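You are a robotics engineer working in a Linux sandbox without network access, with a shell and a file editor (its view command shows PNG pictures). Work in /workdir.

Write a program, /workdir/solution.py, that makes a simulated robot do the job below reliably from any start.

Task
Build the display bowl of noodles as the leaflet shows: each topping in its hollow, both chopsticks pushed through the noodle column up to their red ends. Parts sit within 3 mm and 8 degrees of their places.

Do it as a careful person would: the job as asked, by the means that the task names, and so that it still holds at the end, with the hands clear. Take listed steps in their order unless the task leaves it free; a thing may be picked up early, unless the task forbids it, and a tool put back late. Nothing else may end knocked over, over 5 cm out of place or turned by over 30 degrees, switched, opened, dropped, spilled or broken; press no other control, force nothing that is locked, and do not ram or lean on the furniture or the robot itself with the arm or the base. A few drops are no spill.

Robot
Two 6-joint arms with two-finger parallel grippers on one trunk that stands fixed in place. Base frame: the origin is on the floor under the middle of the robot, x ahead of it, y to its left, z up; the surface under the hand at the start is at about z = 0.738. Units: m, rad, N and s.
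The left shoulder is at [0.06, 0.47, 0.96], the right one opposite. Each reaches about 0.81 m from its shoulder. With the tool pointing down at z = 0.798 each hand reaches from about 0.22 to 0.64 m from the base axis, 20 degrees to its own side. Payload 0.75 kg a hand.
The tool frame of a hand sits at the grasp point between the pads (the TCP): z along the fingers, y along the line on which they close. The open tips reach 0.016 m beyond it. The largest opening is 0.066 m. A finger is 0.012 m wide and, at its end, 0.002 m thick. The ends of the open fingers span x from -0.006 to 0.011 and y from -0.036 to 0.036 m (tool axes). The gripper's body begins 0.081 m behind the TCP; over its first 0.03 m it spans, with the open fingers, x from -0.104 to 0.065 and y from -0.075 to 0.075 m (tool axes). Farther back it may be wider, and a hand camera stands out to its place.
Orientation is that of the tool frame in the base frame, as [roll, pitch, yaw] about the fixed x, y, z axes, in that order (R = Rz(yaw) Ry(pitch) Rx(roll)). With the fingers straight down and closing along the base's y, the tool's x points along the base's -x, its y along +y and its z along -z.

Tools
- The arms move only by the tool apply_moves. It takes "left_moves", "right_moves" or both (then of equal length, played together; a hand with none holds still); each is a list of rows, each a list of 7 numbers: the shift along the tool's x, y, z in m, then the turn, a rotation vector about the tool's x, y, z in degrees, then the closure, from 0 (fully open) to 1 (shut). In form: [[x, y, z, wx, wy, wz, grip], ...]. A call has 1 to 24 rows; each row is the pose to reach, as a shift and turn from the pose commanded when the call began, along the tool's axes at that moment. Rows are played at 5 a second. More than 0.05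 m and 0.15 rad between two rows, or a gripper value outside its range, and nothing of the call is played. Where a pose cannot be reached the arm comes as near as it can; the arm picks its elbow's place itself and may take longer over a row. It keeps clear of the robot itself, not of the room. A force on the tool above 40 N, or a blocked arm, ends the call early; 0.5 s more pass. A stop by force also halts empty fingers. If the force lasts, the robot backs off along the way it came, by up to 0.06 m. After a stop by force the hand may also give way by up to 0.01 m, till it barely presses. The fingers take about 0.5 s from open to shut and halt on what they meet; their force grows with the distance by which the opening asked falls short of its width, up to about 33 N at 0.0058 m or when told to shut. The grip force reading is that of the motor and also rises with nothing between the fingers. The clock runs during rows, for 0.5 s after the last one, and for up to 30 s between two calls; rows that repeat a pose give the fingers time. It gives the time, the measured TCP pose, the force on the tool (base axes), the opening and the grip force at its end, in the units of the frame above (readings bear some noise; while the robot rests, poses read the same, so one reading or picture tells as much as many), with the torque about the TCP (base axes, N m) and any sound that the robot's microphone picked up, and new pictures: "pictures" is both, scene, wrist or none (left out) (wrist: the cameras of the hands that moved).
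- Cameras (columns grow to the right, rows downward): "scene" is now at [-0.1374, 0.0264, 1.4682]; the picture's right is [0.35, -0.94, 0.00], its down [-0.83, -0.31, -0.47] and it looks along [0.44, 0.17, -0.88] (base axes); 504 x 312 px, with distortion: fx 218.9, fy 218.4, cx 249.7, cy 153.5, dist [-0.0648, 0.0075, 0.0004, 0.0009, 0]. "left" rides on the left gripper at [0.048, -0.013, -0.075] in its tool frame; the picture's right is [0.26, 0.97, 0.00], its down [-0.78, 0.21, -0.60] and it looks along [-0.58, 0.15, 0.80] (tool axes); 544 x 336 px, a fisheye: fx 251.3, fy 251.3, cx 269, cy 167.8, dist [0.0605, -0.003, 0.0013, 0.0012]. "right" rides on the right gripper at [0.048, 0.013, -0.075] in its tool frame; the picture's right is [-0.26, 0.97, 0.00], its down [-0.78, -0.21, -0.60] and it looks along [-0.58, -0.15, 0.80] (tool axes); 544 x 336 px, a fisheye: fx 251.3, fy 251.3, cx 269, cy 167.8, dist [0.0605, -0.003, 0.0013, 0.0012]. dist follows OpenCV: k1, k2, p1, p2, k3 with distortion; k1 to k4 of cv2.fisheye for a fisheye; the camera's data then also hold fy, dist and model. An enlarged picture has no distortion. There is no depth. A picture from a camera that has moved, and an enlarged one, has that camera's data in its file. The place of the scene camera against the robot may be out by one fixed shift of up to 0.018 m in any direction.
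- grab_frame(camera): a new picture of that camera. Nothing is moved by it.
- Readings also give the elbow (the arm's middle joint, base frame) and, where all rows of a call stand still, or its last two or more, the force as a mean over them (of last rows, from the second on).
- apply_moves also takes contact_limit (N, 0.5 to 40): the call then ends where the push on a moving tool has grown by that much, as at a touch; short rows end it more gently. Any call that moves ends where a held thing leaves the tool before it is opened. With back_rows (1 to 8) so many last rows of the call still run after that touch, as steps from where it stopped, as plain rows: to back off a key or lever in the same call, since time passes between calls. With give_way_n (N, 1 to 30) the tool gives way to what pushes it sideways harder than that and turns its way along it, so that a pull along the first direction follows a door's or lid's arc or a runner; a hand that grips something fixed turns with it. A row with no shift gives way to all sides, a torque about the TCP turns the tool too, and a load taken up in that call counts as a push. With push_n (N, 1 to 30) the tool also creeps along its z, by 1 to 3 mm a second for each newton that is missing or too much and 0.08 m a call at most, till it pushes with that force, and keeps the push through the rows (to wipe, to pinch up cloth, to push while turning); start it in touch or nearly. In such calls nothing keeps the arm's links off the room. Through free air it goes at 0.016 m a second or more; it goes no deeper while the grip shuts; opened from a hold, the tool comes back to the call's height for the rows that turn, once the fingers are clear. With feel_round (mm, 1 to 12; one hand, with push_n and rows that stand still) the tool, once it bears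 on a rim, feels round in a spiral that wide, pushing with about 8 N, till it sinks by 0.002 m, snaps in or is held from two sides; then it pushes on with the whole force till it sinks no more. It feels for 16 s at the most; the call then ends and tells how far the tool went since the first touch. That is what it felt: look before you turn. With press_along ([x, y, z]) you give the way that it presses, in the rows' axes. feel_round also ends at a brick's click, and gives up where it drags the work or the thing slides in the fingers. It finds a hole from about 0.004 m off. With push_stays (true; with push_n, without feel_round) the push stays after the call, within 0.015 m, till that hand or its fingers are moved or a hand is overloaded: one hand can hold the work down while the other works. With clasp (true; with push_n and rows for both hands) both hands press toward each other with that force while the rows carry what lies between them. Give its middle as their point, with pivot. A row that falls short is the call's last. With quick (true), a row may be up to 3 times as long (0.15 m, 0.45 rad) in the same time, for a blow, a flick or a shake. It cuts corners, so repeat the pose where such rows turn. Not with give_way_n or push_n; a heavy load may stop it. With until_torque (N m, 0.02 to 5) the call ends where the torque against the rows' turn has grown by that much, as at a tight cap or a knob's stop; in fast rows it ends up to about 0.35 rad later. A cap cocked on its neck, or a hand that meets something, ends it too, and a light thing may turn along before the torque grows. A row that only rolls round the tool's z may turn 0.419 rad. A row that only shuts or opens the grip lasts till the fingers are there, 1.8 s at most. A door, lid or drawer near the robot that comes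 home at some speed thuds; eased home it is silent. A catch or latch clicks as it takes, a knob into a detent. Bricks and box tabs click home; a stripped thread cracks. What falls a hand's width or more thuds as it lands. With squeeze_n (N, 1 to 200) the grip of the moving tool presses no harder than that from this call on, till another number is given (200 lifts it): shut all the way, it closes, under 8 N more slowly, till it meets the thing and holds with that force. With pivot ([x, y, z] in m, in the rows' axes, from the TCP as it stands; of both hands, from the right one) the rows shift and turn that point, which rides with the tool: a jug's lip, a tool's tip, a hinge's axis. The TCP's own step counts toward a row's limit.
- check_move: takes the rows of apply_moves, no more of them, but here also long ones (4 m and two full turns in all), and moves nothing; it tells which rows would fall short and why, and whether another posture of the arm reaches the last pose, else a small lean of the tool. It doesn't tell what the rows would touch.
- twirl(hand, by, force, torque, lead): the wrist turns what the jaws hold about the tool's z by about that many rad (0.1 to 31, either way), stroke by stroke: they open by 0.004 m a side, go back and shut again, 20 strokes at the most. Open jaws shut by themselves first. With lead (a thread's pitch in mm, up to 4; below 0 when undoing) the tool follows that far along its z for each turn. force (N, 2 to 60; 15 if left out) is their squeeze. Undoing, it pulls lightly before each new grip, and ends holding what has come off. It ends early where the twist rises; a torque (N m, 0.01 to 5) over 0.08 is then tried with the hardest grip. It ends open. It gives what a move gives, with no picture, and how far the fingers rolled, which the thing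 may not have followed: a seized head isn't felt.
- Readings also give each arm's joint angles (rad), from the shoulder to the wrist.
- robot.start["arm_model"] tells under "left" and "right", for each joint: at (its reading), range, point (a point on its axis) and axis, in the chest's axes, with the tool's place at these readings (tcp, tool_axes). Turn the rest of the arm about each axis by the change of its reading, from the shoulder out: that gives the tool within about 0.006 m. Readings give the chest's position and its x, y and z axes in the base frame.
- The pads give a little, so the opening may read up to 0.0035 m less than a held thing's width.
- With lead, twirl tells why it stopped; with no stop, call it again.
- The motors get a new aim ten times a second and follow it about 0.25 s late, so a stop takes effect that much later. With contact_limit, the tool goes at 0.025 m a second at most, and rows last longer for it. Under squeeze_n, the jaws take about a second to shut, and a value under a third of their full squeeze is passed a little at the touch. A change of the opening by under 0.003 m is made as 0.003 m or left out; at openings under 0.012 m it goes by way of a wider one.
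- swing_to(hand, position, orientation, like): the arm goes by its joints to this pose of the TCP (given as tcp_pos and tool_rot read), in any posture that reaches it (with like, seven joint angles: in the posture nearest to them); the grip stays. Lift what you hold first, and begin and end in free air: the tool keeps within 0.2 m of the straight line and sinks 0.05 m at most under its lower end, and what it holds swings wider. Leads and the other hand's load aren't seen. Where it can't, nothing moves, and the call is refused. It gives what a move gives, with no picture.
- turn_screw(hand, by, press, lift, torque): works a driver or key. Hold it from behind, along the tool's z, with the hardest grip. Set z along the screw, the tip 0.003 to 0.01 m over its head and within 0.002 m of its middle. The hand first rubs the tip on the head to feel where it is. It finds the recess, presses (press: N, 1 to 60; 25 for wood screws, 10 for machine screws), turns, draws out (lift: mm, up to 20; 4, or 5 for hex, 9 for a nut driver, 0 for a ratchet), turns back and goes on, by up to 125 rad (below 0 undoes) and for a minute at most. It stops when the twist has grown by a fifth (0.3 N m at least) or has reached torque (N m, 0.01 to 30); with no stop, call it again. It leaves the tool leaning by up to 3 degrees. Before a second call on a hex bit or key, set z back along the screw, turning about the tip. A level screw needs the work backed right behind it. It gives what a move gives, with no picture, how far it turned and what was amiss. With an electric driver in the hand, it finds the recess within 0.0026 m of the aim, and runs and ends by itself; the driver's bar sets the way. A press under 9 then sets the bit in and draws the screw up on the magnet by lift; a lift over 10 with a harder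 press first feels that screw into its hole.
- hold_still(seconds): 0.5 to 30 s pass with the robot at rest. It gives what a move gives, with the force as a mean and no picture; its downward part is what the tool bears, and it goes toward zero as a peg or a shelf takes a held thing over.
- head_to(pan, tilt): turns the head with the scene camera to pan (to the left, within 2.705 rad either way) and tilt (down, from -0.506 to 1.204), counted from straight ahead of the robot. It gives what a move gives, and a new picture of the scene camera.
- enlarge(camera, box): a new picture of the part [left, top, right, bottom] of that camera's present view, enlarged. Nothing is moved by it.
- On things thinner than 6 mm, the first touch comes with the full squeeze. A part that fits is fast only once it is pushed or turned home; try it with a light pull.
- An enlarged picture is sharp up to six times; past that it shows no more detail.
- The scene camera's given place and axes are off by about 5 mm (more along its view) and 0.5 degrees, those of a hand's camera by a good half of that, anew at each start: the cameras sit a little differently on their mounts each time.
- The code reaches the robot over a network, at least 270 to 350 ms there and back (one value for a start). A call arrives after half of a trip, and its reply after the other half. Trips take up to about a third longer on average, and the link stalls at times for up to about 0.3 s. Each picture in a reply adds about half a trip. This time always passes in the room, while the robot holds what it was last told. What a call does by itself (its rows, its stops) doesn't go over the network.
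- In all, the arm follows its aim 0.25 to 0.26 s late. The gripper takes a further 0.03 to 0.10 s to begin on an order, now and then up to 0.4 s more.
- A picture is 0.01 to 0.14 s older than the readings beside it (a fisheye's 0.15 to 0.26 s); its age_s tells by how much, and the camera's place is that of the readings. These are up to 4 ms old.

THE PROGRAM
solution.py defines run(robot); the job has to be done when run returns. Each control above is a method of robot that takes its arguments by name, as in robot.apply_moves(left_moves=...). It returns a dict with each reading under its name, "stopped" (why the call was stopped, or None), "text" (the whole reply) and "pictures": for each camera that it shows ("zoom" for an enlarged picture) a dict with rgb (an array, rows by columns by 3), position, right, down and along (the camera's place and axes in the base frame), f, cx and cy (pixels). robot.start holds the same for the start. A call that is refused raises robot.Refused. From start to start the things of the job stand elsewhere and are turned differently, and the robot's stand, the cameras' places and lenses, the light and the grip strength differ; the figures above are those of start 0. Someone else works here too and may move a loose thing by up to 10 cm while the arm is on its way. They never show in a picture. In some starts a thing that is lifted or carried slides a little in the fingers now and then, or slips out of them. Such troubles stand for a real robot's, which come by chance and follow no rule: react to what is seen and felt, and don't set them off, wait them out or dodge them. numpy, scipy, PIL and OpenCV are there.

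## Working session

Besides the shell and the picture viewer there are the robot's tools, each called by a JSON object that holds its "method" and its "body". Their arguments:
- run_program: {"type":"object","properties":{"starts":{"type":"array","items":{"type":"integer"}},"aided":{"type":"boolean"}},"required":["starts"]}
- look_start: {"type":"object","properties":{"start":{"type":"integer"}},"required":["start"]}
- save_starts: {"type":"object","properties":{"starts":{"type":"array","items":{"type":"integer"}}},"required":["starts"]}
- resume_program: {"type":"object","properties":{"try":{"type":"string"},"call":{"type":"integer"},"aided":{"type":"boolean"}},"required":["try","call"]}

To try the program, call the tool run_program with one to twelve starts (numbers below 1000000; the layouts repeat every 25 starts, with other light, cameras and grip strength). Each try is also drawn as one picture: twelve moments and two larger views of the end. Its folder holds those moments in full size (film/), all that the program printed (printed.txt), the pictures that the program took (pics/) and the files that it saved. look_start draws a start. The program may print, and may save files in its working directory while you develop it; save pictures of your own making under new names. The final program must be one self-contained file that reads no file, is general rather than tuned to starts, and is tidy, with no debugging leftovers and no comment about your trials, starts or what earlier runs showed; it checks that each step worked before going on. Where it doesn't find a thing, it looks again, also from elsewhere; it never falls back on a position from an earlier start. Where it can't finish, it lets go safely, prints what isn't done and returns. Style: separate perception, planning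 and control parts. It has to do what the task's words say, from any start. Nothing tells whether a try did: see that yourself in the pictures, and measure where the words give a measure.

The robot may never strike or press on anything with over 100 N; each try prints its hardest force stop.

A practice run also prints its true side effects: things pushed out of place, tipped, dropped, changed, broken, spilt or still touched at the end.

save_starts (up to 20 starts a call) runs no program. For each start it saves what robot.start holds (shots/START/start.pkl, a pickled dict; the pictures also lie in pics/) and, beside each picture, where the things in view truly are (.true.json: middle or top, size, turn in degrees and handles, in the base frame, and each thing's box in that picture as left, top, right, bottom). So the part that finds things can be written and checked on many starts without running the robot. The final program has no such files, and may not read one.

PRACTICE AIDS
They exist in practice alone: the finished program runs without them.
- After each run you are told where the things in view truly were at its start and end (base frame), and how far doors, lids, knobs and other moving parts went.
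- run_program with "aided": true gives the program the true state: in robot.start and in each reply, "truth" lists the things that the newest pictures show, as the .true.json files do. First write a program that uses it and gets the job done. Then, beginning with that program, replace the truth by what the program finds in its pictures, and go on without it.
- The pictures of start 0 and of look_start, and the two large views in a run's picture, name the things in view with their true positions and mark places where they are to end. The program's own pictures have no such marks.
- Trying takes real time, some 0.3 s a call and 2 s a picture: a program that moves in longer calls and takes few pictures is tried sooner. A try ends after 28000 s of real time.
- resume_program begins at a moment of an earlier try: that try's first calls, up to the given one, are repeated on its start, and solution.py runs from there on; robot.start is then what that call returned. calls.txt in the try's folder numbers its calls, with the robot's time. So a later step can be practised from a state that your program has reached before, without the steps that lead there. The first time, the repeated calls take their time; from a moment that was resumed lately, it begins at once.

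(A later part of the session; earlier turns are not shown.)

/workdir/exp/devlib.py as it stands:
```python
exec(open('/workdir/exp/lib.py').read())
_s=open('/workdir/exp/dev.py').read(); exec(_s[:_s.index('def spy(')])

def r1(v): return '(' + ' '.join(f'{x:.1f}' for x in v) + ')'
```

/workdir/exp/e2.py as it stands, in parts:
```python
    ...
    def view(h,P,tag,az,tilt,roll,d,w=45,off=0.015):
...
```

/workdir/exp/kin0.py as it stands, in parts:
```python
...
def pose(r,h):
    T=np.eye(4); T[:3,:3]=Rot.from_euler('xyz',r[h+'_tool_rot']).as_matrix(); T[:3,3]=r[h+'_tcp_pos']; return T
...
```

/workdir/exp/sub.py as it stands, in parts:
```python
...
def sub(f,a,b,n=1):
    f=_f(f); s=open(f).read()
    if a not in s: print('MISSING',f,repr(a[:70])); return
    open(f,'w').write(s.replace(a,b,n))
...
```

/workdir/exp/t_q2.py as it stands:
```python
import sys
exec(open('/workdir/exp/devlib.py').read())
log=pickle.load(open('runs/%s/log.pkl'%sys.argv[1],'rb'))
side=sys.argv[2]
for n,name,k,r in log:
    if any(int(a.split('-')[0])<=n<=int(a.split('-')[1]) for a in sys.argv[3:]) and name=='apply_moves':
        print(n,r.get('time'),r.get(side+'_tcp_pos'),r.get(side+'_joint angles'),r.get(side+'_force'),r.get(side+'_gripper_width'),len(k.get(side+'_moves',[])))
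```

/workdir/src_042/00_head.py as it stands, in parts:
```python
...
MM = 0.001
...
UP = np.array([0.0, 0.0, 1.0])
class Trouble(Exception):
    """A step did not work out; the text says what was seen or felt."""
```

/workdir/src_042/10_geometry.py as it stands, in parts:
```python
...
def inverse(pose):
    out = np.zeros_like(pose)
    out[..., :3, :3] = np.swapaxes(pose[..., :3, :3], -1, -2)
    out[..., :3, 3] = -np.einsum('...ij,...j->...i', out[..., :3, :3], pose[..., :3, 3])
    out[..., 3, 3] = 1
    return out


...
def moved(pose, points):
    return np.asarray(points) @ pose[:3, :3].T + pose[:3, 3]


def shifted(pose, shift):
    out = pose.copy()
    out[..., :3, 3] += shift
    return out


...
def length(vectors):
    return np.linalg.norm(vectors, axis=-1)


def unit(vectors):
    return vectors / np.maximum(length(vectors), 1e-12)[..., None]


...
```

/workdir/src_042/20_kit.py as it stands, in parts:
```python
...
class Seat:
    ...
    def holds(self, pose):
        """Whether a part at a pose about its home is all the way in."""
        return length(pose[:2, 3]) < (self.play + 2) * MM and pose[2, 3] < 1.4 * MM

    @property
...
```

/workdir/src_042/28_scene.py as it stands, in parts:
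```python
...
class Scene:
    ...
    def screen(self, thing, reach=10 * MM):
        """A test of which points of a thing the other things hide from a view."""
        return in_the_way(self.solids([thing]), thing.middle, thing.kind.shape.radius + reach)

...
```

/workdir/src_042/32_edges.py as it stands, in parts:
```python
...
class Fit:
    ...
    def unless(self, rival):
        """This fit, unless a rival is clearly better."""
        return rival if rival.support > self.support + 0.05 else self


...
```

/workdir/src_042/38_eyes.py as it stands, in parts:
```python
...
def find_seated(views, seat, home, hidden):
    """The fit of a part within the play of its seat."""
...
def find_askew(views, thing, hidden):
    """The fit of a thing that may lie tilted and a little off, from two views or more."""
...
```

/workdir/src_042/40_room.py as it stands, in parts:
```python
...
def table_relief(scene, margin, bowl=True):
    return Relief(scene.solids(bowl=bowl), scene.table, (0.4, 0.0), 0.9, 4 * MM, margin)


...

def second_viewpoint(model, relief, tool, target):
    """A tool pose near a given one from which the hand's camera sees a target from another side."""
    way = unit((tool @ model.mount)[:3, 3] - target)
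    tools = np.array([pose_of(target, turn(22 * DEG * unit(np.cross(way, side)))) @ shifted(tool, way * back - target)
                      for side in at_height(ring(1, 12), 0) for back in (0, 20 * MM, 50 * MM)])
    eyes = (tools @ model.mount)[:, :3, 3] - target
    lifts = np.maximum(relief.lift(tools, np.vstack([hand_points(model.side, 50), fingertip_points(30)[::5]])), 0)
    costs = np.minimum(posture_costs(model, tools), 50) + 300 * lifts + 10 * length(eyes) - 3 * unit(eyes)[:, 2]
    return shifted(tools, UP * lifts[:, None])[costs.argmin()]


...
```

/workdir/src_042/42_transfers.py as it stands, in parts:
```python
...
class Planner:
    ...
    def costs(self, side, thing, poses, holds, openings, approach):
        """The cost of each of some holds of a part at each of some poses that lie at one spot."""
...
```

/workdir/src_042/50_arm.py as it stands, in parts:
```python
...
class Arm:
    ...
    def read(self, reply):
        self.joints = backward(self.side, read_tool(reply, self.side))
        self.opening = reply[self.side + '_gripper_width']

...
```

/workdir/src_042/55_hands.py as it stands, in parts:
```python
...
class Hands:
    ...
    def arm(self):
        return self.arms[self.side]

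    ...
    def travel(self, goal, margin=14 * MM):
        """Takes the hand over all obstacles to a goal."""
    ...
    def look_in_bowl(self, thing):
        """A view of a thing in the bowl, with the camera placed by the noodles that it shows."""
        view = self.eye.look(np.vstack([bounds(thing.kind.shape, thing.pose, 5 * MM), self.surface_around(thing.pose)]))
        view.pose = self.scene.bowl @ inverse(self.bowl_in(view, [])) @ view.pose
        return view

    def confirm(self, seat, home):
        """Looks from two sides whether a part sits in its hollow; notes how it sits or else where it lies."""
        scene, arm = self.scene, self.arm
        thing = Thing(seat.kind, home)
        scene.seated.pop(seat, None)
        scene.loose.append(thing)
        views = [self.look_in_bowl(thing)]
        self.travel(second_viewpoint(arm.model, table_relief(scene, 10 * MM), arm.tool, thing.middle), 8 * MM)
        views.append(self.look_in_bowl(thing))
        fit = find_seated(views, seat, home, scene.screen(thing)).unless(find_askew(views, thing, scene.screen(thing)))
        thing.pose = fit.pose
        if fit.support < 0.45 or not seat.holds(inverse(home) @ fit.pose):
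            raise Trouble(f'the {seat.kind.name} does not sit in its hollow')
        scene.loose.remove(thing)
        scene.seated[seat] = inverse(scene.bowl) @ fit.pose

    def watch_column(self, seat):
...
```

View /tmp/m.png

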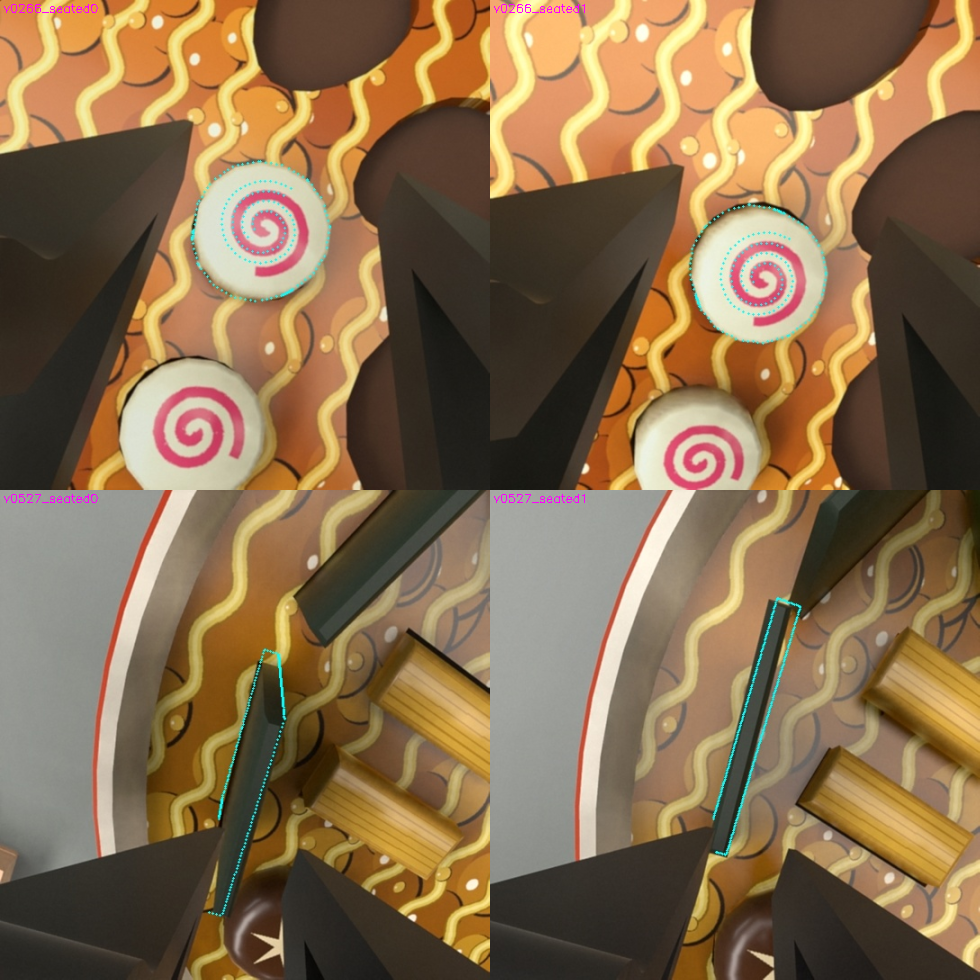

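```bash
cd /workdir && cat exp/sub.py && python3 - <<'E'
exec(open('exp/sub.py').read())
sub('20','''        """Whether a part at a pose about its home is all the way in."""
        return length(pose[:2, 3]) < (self.play + 2) * MM and pose[2, 3] < 1.4 * MM
''','''        """Whether a part at a pose about its home is all the way in: low, and centred or else nowhere raised."""
        raised = moved(pose, self.kind.shape.corners)[:, 2].max() - self.kind.height
        return pose[2, 3] < 1.4 * MM and (length(pose[:2, 3]) < (self.play + 2) * MM or raised < 1.4 * MM)
''')
sub('40','''def second_viewpoint(model, relief, tool, target):
    """A tool pose near a given one from which the hand's camera sees a target from another side."""
''','''def further_viewpoint(model, relief, tool, target, views):
    """A tool pose near a given one from which the hand's camera sees a target from another side than some views."""
''')
sub('40','''    return shifted(tools, UP * lifts[:, None])[costs.argmin()]
''','''    novelty = np.min([length(unit(eyes) - unit(view.eye - target)) for view in views], 0)
    return shifted(tools, UP * lifts[:, None])[np.argmin(costs - 20 * np.minimum(novelty, 0.3))]
''')
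sub('55','''        """Looks from two sides whether a part sits in its hollow; notes how it sits or else where it lies."""
''','''        """Looks from several sides whether a part sits in its hollow; notes how it sits or else where it lies."""
''')
sub('55','''        self.travel(second_viewpoint(arm.model, table_relief(scene, 10 * MM), arm.tool, thing.middle), 8 * MM)
        views.append(self.look_in_bowl(thing))
        fit = find_seated(views, seat, home, scene.screen(thing)).unless(find_askew(views, thing, scene.screen(thing)))
        thing.pose = fit.pose
        if fit.support < 0.45 or not seat.holds(inverse(home) @ fit.pose):
            raise Trouble(f'the {seat.kind.name} does not sit in its hollow')
        scene.loose.remove(thing)
        scene.seated[seat] = inverse(scene.bowl) @ fit.pose
''','''        relief, hidden = table_relief(scene, 10 * MM), scene.screen(thing)
        for _ in range(2):
            self.travel(further_viewpoint(arm.model, relief, arm.tool, thing.middle, views), 8 * MM)
            views.append(self.look_in_bowl(thing))
            fit = find_seated(views, seat, home, hidden).unless(find_askew(views, thing, hidden))
            if fit.support >= 0.45 and seat.holds(inverse(home) @ fit.pose):
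                scene.loose.remove(thing)
                scene.seated[seat] = inverse(scene.bowl) @ fit.pose
                return
        thing.pose = fit.pose
        raise Trouble(f'the {seat.kind.name} does not sit in its hollow')
''')
E
grep -n "height" src/20_kit.py | head -20; sed -n 1,148p src/20_kit.py
```

```text
import os
def _f(f): return '/workdir/src/'+[x for x in os.listdir('/workdir/src') if x.startswith(f)][0] if len(f)==2 else f
def sub(f,a,b,n=1):
    f=_f(f); s=open(f).read()
    if a not in s: print('MISSING',f,repr(a[:70])); return
    open(f,'w').write(s.replace(a,b,n))
def cut(f,a,b,new=''):
    f=_f(f); s=open(f).read()
    try: i=s.index(a); j=s.index(b,i+1) if b else len(s)
    except ValueError: print('MISSING cut',f,repr(a[:50]),repr(b)); open('/tmp/lost.txt','a').write(new); return ''
    open(f,'w').write(s[:i]+new+s[j:]); return s[i:j]
19:def bevelled(outline, height, bevel, inset, chamfer=1.5):
21:    return loft(outline, [(0, chamfer), (1.5, 0), (height - bevel, 0), (height, inset)])
27:    return [(at_height((middle + side)[:, None] * heading(angle)[:, :2], z), UP) for side in (width / 2, -width / 2)]
41:    along x and z the fingertips take it. rest: its origin's height in its holder.
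56:    def height(self):
75:    levels = [at_height(rectangle(36, across), z) for z, across in ((0, 23.2), (123.2, 23.2), (131, 12.1))]
188:        raised = moved(pose, self.kind.shape.corners)[:, 2].max() - self.kind.height
193:        return moved(self.mouth, at_height(grown(self.kind.outline, self.play), 0) * MM)[:, :2] / MM
227:SEATS = HOLLOWS + [Seat(BUTTER, pose_of(UP * CORN.height), 5 * MM, 0.8, CORN_HOLLOW)] + [
237:    solids = [Hull(np.vstack([at_height(ring(radius, 32), foot + z) for radius, z in BOWL_PROFILE]) * MM)]
240:        solids.append(Hull(np.vstack([at_height(each[[k - 1, k]], z) for each, z in zip(wall, (0, 0, top, top))]) * MM))
# ======================================================================================
# The kit as a model (sizes in millimetres; each part's origin is the middle of its foot)
# ======================================================================================

def sixteen_sides(radius):
    return ring(radius, 16, np.pi / 16)


def egg_outline(half_length, half_width):
    angle = np.arange(20) * np.pi / 10
    return np.c_[half_length * np.cos(angle), half_width * np.sin(angle) * (1 - 0.2 * np.cos(angle))]


def cut_square(side, cut):
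    quarter = np.array([[side / 2, side / 2 - cut], [side / 2 - cut, side / 2]])
    return np.vstack([quarter @ about(2, k * np.pi / 2)[:2, :2].T for k in range(4)])


def bevelled(outline, height, bevel, inset, chamfer=1.5):
    """A prism with a bevelled top and a chamfered foot."""
    return loft(outline, [(0, chamfer), (1.5, 0), (height - bevel, 0), (height, inset)])


def spiral(radius, pitch, width, z, until):
    angle = np.arange(-50, until, 12) * DEG
    middle = radius - pitch * angle / (2 * np.pi)
    return [(at_height((middle + side)[:, None] * heading(angle)[:, :2], z), UP) for side in (width / 2, -width / 2)]


def square_rod(sections):
    """A rod along x from (x, side) pairs."""
    return Hull(np.vstack([np.c_[np.full(4, x), rectangle(side, side)] for x, side in sections]) * MM)


@dataclass(eq=False)
class Kind:
    """A kind of part.

    turns: in how many equal turns about z it fills its place. looks: in how many it
    looks the same. grips: the directions across which it can be held. grip_at: where
    along x and z the fingertips take it. rest: its origin's height in its holder.
    rolls: in how many equal turns about x it is the same.
    """
    name: str
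    count: int
    outline: np.ndarray
    shape: Shape
    turns: int
    looks: int
    grips: tuple
    grip_at: tuple = (0.0, 8.5 * MM)
    rest: float = 0.0
    rolls: int = 1

    @property
    def height(self):
        return self.shape.corners[:, 2].max()

    @property
    def radius(self):
        return length(self.outline).max() * MM

    @property
    def stands_free(self):
        """Whether it is a part that needs no holder."""
        return bool(self.grips) and not self.rest


def topping(name, count, outline, top, marks, turns, looks, grips, **more):
    return Kind(name, count, outline, Shape([bevelled(outline, *top)], marks), turns, looks, grips, **more)


def column_shape():
    """A block with a plain cap and two holes through it."""
    levels = [at_height(rectangle(36, across), z) for z, across in ((0, 23.2), (123.2, 23.2), (131, 12.1))]
    marks = [(np.c_[np.full(5, 18 * end), loop(rectangle(6.3, 6.3) + [0, z], 0)[0][:, :2]], np.array([end, 0.0, 0.0]))
             for end in (1, -1) for z in HOLE_HEIGHTS]
    marks += [(levels[1][:2] * [1, side, 1], np.array([0.0, side, 0.0])) for side in (1, -1)]
    return Shape([Hull(np.vstack(levels) * MM)], marks, flat=True)


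ALL_FLATS = tuple(np.arange(8) * np.pi / 8)
SQUARE_FLATS = (0.0, np.pi / 2)
HOLE_HEIGHTS = (101.2, 116.1)
PALE_RINGS = ((-3.2, 10.8), (3.7, 3.7), (-10.9, -3.6), (10.7, -2.5), (-3.8, -10.6))

FISH = topping('fish cake', 2, sixteen_sides(15), (15.7, 1.1, 1.1),
               spiral(8.89, 4.49, 2.25, 15.7, 480), 16, 1, ALL_FLATS)
BAMBOO = topping('bamboo shoot', 2, rectangle(40, 15), (17, 2.0, 1.5),
                 [loop(rectangle(37.7, 7.7), 17)], 2, 2, SQUARE_FLATS)
EGG = topping('egg half', 2, egg_outline(25, 18), (17.8, 1.0, 0.9),
              [loop(egg_outline(23.9, 16.75), 17.8)] + [loop(ring(r, 32) - [4.47, 0], 17.8) for r in (11.73, 7.65)],
              1, 1, SQUARE_FLATS, grip_at=(-3.9 * MM, 9.0 * MM))
PORK = topping('pork slice', 3, sixteen_sides(25), (15.7, 1.1, 1.1),
               [loop(ring(22.37, 48), 15.7)] + spiral(19.29, 9.7, 3.0, 15.7, 560), 16, 1, ALL_FLATS)
ONION = topping('spring onion', 1, cut_square(32, 3.6), (15, 2.4, 1.6),
                [loop(ring(r, 12) + at, 15) for at in PALE_RINGS for r in (3.55, 1.9)], 4, 1, SQUARE_FLATS)
BUTTER = topping('butter cube', 1, rectangle(16, 16), (16, 1.5, 1.5),
                 [], 4, 4, SQUARE_FLATS, grip_at=(0.0, 9.5 * MM), rolls=2)
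CORN = Kind('sweetcorn', 1, sixteen_sides(21), Shape(
    [bevelled(sixteen_sides(21), 14.8, 0, 0, 0.7)],
    [loop(sixteen_sides(21), 14.8), loop(rectangle(17.66, 17.66), 14.8)]), 4, 4, ALL_FLATS)
MUSHROOM = Kind('mushroom', 1, sixteen_sides(18), Shape(
    [loft(sixteen_sides(18), [(0, 0), (13.5, 0), (17.1, 2.1), (20, 6)])],
    [loop(ring(1, 12) * np.tile([11.36, 2.77], 6)[:, None], 20)]), 16, 2, ALL_FLATS)
SEAWEED = Kind('seaweed sheet', 2, rectangle(42, 4), Shape(
    [bevelled(rectangle(42, 4), 68, 1.5, 1, 1)]), 2, 2, SQUARE_FLATS, (0.0, 34 * MM), 4 * MM, 2)
COLUMN = Kind('noodle column', 1, rectangle(36, 24), column_shape(), 2, 2, SQUARE_FLATS, (0.0, 66 * MM))
COLUMN_CAP = np.array(list(itertools.product(range(-15, 16, 3), range(-8, 9, 2), [127]))) * MM
CHOPSTICK = Kind('chopstick', 2, rectangle(200, 8) + [25, 0], Shape(
    [square_rod([(0, 8), (125, 8)]), square_rod([(0, 5.4), (-50, 5.4), (-75, 3)])], flat=True),
    1, 1, (np.pi / 2,), (42 * MM, -1.5 * MM), 22 * MM, 4)


def leaflet_shape():
    """A board that leans back, with a bowl printed in each of its panels."""
    lean = about(1, 32 * DEG)
    bowls = [(103, 47, 50, 38), (-100, 43, 35, 35), (52, 126, 36, 28), (-50, 128, 38, 30), (-145, 129, 39, 31)]
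    bowls += [(y, 219, 40, 31) for y in (156, 54, -49, -153)]
    chains = [ring(1, 24) * [wide, high] + [y, z] for y, z, wide, high in bowls] + [rectangle(425, 303) + [0, 151]]
    marks = [(np.roll(loop(chain, 0)[0], 1, 1) @ lean.T, -lean[:, 0]) for chain in chains]
    board = box_corners((1, -212, 0), (5, 212, 303)) @ lean.T
    return Shape([Hull(np.vstack([board, board * [1, 1, 0]]) * MM)], marks)


def fixture(name, along, across, shape, looks):
    return Kind(name, 1, rectangle(along, across), shape, looks, looks, ())


RACK = fixture('seaweed rack', 150, 40, Shape([box((-75, -20, 0), (75, 20, 16.5))], flat=True), 2)
REST = fixture('chopstick rest', 145, 90, Shape(
    [box((-72, -45, 0), (73, 45, 4)), box((-47, -45, 4), (-37, 45, 18)), box((63, -45, 4), (73, 45, 18))],
    flat=True), 1)
LEAFLET = fixture('leaflet', 10, 425, leaflet_shape(), 1)

TOPPINGS = (FISH, BAMBOO, EGG, PORK, CORN, ONION, MUSHROOM, BUTTER)
KINDS = TOPPINGS + (SEAWEED, COLUMN, CHOPSTICK)

HOLDERS = {RACK: (SEAWEED, [flat_pose(x * MM, 0, SEAWEED.rest, 0) for x in (-40, 40)]),
           REST: (CHOPSTICK, [flat_pose(-62 * MM, y * MM, CHOPSTICK.rest, 0) for y in (-25, 25)])}

BOWL_RADIUS = 135 * MM
NOODLE_RADIUS = 119 * MM
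RIM_HEIGHT = 13.7 * MM
SURFACE_HEIGHT = 71.3 * MM


@dataclass(eq=False)
```

```bash
cd /workdir && python3 - <<'E'
exec(open('exp/sub.py').read())
sub('20','''        """Whether a part at a pose about its home is all the way in: low, and centred or else nowhere raised."""
        raised = moved(pose, self.kind.shape.corners)[:, 2].max() - self.kind.height
        return pose[2, 3] < 1.4 * MM and (length(pose[:2, 3]) < (self.play + 2) * MM or raised < 1.4 * MM)
''','''        """Whether a part at a pose about its home is all the way in."""
        return length(pose[:2, 3]) < (self.play + 2) * MM and pose[2, 3] < 1.4 * MM

    def allows(self, pose):
        """Whether a part can lie at a pose about its home: one that is not in stands proud somewhere."""
        return self.holds(pose) or moved(pose, self.kind.shape.corners)[:, 2].max() > self.kind.height + 1.4 * MM
''')
sub('55','''            fit = find_seated(views, seat, home, hidden).unless(find_askew(views, thing, hidden))
''','''            fit, askew = find_seated(views, seat, home, hidden), find_askew(views, thing, hidden)
            if seat.allows(inverse(home) @ askew.pose):
                fit = fit.unless(askew)
''')
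E
./build_exp.sh x4; sed -n 286,314p src/55_hands.py; time python3 exp/mock.py 17 | tail -5
```

```text
    def look_in_bowl(self, thing):
        """A view of a thing in the bowl, with the camera placed by the noodles that it shows."""
        view = self.eye.look(np.vstack([bounds(thing.kind.shape, thing.pose, 5 * MM), self.surface_around(thing.pose)]))
        view.pose = self.scene.bowl @ inverse(self.bowl_in(view, [])) @ view.pose
        return view

    def confirm(self, seat, home):
        """Looks from several sides whether a part sits in its hollow; notes how it sits or else where it lies."""
        scene, arm = self.scene, self.arm
        thing = Thing(seat.kind, home)
        scene.seated.pop(seat, None)
        scene.loose.append(thing)
        views = [self.look_in_bowl(thing)]
        relief, hidden = table_relief(scene, 10 * MM), scene.screen(thing)
        for _ in range(2):
            self.travel(further_viewpoint(arm.model, relief, arm.tool, thing.middle, views), 8 * MM)
            views.append(self.look_in_bowl(thing))
            fit, askew = find_seated(views, seat, home, hidden), find_askew(views, thing, hidden)
            if seat.allows(inverse(home) @ askew.pose):
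                fit = fit.unless(askew)
            if fit.support >= 0.45 and seat.holds(inverse(home) @ fit.pose):
                scene.loose.remove(thing)
                scene.seated[seat] = inverse(scene.bowl) @ fit.pose
                return
        thing.pose = fit.pose
        raise Trouble(f'the {seat.kind.name} does not sit in its hollow')

    def watch_column(self, seat):
        """The head's view of the column and a chopstick, and the column's pose in it."""
[455]   column (342.2 29.3) (0.0 0.0 0.0 0.0 0.0 0.0) [0, 0, 0]
[455]   threaded 0.90 (0.0 0.0 0.0 0.0 0.0 0.0)
Done: all parts sit in their places.
real {'swing_to': (2, 0), 'head_to': (1, 0), 'hold_still': (1, 0), 'grab_framescene': (2, 0), 'enlargescene': (30, 0), 'apply_moves': (327, 0), 'enlargeleft': (51, 0), 'enlargeright': (42, 0)} cpu 57 
Done: all parts sit in their places.;  calls 456 t 765 real 45
real	0m45.576s
user	0m55.871s
sys	0m1.625s
```

```bash
cd /workdir && for s in 74 47 46 95; do echo == $s; grep -n "^Looking" runs/042_start$s/trace.txt | head -5; done; sed -n 150,182p runs/042_start74/trace.txt | cut -c1-130
```

```text
== 74
162:Looking again: the sweetcorn cannot be taken as it lies.
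165:Looking again: the sweetcorn cannot be taken as it lies.
177:Looking again: the fingers did not get the sweetcorn.
420:Looking again: the bamboo shoot does not sit in its hollow.
451:Looking again: the bamboo shoot cannot be taken as it lies.
== 47
95:Looking again: the fish cake does not go in.
== 46
95:Looking again: the fingers met something at the egg half.
== 95
33:Looking again: right hand out of reach, approached as far as the arm can.
54:Looking again: the bamboo shoot cannot be taken as it lies.
57:Looking again: the bamboo shoot cannot be taken as it lies.
89:Looking again: the fish cake is not where it was.
177:Looking again: stopped in row 6 (left hand): the held thing left the tool; the commanded pose is now the measured one.
[295]   picked pork slice w 48.5 cost 2.0 pitch 30 bank 0 7
[298]   held 0.85 (-0.1 -1.0 -0.1 -0.4 -0.6 0.8)
[298]   bowl (37, '(0.2 -0.6 0.3 0.1 0.0 0.8)')
[298]   room True -12
[300]   enter 0 True (-0.1 -0.9 -5.7 -0.0 0.0 0.2) [11.3, -14.6, 6.1]
[300]   let go (-65.9 -56.8 -5.5) [11.3, -14.6, 6.1]
[304]   bowl (65, '(-0.0 -0.7 -0.2 -0.1 0.1 0.8)')
[306]   bowl (66, '(0.3 -0.4 -0.1 -0.0 0.2 0.8)')
[306]   seated pork slice 0.86 (-0.1 -0.5 -0.4 0.0 0.0 0.6)
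[306]   askew 0.86 (-0.2 -0.4 -0.4 0.4 0.2 1.3)
[306] MOVE sweetcorn right (602.0 -4.3) [9] t=600.6 [347, 232]
[311]   standing sweetcorn 0.74 (-1.8 -0.5 0.9 -0.4 0.2 2.4)
Looking again: the sweetcorn cannot be taken as it lies.
[316]   head bowl [358.17  18.94] -87.6
[323]   missing [] 933 [347, 258]
Looking again: the sweetcorn cannot be taken as it lies.
[326]   head bowl [358.16  18.93] -87.6
[333]   missing [] 934 [347, 258]
[333] MOVE chopstick right (528.9 -152.2) [] t=636.4 [347, 258]
[337]   standing chopstick 0.88 (-0.4 -0.9 -1.5 0.4 0.1 -0.0)
[345]   picked chopstick w 6.7 cost 6.4 pitch 20 bank 0 None
[345]   put down (490.0 -450.0 732.9) tilt 0
[347]   held 0.92 (-0.9 0.3 -1.0 1.6 0.6 0.1)
[347]   room True -24
[351]   let go (475.2 110.8 -67.4) [-6.9, -0.7, 10.0]
[354] MOVE sweetcorn right (600.4 -4.7) [9] t=680.4 [347, 258]
[357]   standing sweetcorn 0.73 (-0.0 -0.1 1.0 -0.3 0.4 1.2)
Looking again: the fingers did not get the sweetcorn.
[371]   head bowl [358.16  18.93] -87.6
[378]   missing [] 934 [347, 254]
[378] EXAMINE sweetcorn (635.1 133.0 736.2) [347, 254]
[387]   fallen 0.90 tilt 1 lean 1 (633.5 133.6 736.4) low -0.2 views 3 cpu 27
[387] MOVE sweetcorn left (633.5 133.6) [9] t=747.0 [347, 254]
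```

```bash
cd /workdir && python3 exp/t_q2.py 042_start74 right 355-369 | cut -c1-200; sed -n 66,112p runs/042_start47/trace.txt | cut -c1-130; echo; sed -n 90,104p runs/042_start46/trace.txt | cut -c1-130
```

```text
355 685.4 [0.4591, -0.4612, 0.7836] [0.0, 0.672, 0.0, 1.573, 0.047, 1.25, 0.019] [14.6, 0.3, -5.4] 0.0573 2
356 690.3 [0.6005, -0.0259, 0.7963] [0.545, 1.114, 0.0, 0.871, 1.007, 0.632, -1.332] [-11.2, -6.5, 4.9] 0.0573 20
358 695.6 [0.596, -0.0277, 0.8141] [0.571, 1.065, 0.0, 0.843, 0.719, 0.679, 0.607] [2.6, 1.3, -4.5] 0.0573 16
359 699.6 [0.5989, -0.0311, 0.7846] [0.6, 1.121, 0.0, 0.782, 0.485, 0.665, 2.442] [-16.9, -11.3, 3.9] 0.0573 16
360 701.3 [0.6027, -0.0276, 0.7752] [0.602, 1.148, 0.0, 0.775, 0.513, 0.618, 2.405] [4.3, 2.6, 3.6] 0.0573 4
361 703.0 [0.5979, -0.0316, 0.7539] [0.604, 1.173, 0.0, 0.784, 0.51, 0.607, 2.391] [-10.8, -8.1, 4.8] 0.0573 4
362 704.1 [0.5974, -0.0309, 0.7533] [0.604, 1.182, 0.0, 0.768, 0.504, 0.623, 2.417] [-13.5, -8.4, 3.8] 0.0573 1
363 705.2 [0.5988, -0.03, 0.7547] [0.604, 1.178, 0.0, 0.775, 0.518, 0.609, 2.389] [24.5, 16.0, -9.4] 0.0573 1
364 706.2 [0.5987, -0.0304, 0.7565] [0.604, 1.176, 0.0, 0.77, 0.506, 0.62, 2.405] [-1.1, 0.4, -7.5] 0.0573 1
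365 708.0 [0.5994, -0.0299, 0.7573] [0.604, 1.175, 0.0, 0.77, 0.504, 0.618, 2.405] [4.5, 2.2, -7.5] 0.0 3
366 709.0 [0.6, -0.0295, 0.7581] [0.604, 1.175, 0.0, 0.768, 0.51, 0.614, 2.398] [13.3, 8.4, -5.0] 0.0 1
367 710.5 [0.6007, -0.0306, 0.7579] [0.604, 1.175, 0.0, 0.768, 0.499, 0.613, 2.412] [2.3, 1.4, -2.3] 0.0129 2
368 714.5 [0.594, -0.3386, 0.9174] [0.154, 0.497, 0.0, 1.401, 0.312, 0.908, 1.154] [17.3, 2.3, -2.6] 0.0129 16
369 718.6 [0.2584, -0.5584, 1.0524] [-0.443, -0.476, 0.0, 2.053, 0.028, 1.557, -0.408] [7.1, -3.0, 3.4] 0.0129 16
[181]   held 0.86 (0.5 0.8 1.1 0.2 -0.5 0.2)
[181]   bowl (119, '(0.2 0.7 -0.4 0.0 0.1 0.1)')
[181]   room True -19
[184]   enter 0 False (-1.1 -0.8 -0.5 0.6 0.3 0.1) [2.1, 1.0, 10.7]
[186]   held 0.91 (0.0 0.0 -0.0 0.0 -0.2 -0.0)
[186]   bowl (116, '(0.2 0.2 0.0 -0.0 -0.0 0.1)')
[186]   room True -19
[189]   edge (0.7 0.3 0.5)
[191]   enter 1 False (-0.8 -1.0 -1.5 0.0 0.2 0.5) [-12.6, 13.2, 8.7]
[193]   held 0.91 (0.0 0.0 -0.0 0.0 -0.0 -0.1)
[193]   bowl (118, '(-0.0 -0.0 -0.3 -0.0 0.0 0.1)')
[193]   room True -19
[196]   edge (1.4 0.5 1.0)
[199]   enter 2 False (-0.9 -0.2 -1.6 0.4 0.2 -0.2) [3.2, -1.8, 9.1]
[201]   held 0.92 (0.0 -0.0 -0.0 -0.0 -0.0 -0.1)
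[201]   bowl (116, '(0.0 0.1 0.1 0.0 -0.0 0.1)')
[201]   room True -19
[204]   edge (0.5 0.2 0.3)
[209]   enter 3 False (-0.9 -0.7 -1.4 -0.0 0.2 0.4) [-9.9, 11.1, 9.0]
[211]   held 0.92 (0.0 -0.1 0.1 0.0 -0.1 -0.0)
[211]   bowl (116, '(0.2 0.2 0.3 0.1 0.0 0.1)')
[211]   room True -19
[214]   edge (0.6 0.3 0.5)
[216]   enter 4 False (-1.0 -1.2 -1.5 0.6 0.1 0.2) [8.1, -4.1, 13.6]
[218]   held 0.91 (-0.0 -0.0 0.1 -0.0 -0.1 -0.0)
[218]   bowl (117, '(0.2 0.1 0.1 0.0 -0.1 0.2)')
[218]   room True -19
[221]   edge (1.0 0.4 0.7)
[226]   enter 5 False (-1.0 -0.9 -1.5 -0.2 0.3 0.1) [-14.3, 13.7, 8.9]
Looking again: the fish cake does not go in.
[228]   put down (677.8 182.0 748.1) tilt 0
[231]   held 0.94 (-0.1 0.0 0.1 -0.0 0.1 -0.1)
[231]   room True -24
[235]   let go (-86.2 327.7 -66.8) [-15.1, 6.3, 3.9]
[242]   head bowl [368.78  45.14] -81.5
[249]   missing [] 1064 [324, 291]
[249] MOVE fish cake left (681.2 177.4) [0] t=457.1 [324, 291]
[253]   standing fish cake 0.83 (1.7 5.2 1.1 -0.5 0.0 0.3)
[260]   picked fish cake w 28.3 cost 6.1 pitch -40 bank 0 0
[262]   held 0.89 (-0.5 -1.5 -1.0 -0.6 0.0 -0.1)
[262]   bowl (191, '(0.4 0.1 0.1 -0.0 -0.0 0.0)')
[262]   room True -22
[267]   enter 0 True (-0.8 -1.2 -5.1 0.4 -0.2 0.1) [3.9, -0.3, 8.8]
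[267]   let go (-26.2 -26.8 -5.0) [3.9, -0.3, 8.8]
[271]   bowl (235, '(0.3 0.4 -0.2 -0.0 0.0 0.1)')
[273]   bowl (204, '(0.4 0.3 0.1 -0.0 0.0 0.2)')
[273]   seated fish cake 0.95 (0.5 -0.5 -0.5 -0.1 0.0 0.2)

[198]   bowl (88, '(-0.6 0.9 -0.5 0.0 0.0 0.2)')
[198]   seated egg half 0.89 (-0.7 -0.2 -0.4 -0.0 -0.0 -0.2)
[198]   askew 0.89 (-0.6 -0.3 -0.5 -0.4 -0.3 -0.2)
[198] MOVE egg half left (615.4 194.0) [4] t=427.9 [357, 150]
[201]   standing egg half 0.93 (0.2 0.5 0.7 0.0 0.1 -0.1)
Looking again: the fingers met something at the egg half.
[209]   head bowl [337.3   28.73] -92.4
[217]   missing [] 972 [357, 258]
[217] MOVE egg half left (615.8 194.0) [4] t=450.3 [357, 150]
[221]   standing egg half 0.89 (0.0 0.2 1.0 -0.6 -0.2 0.2)
[226]   picked egg half w 48.6 cost 4.9 pitch 10 bank 0 4
[228]   held 0.83 (0.3 -0.5 -0.1 0.2 -0.1 -0.5)
[228]   bowl (61, '(-0.7 0.2 -0.9 0.0 -0.0 -0.0)')
[228]   room True -17
[232]   enter 0 True (0.1 -0.5 -4.9 -0.1 -0.0 -0.5) [9.3, -21.3, -1.1]
```

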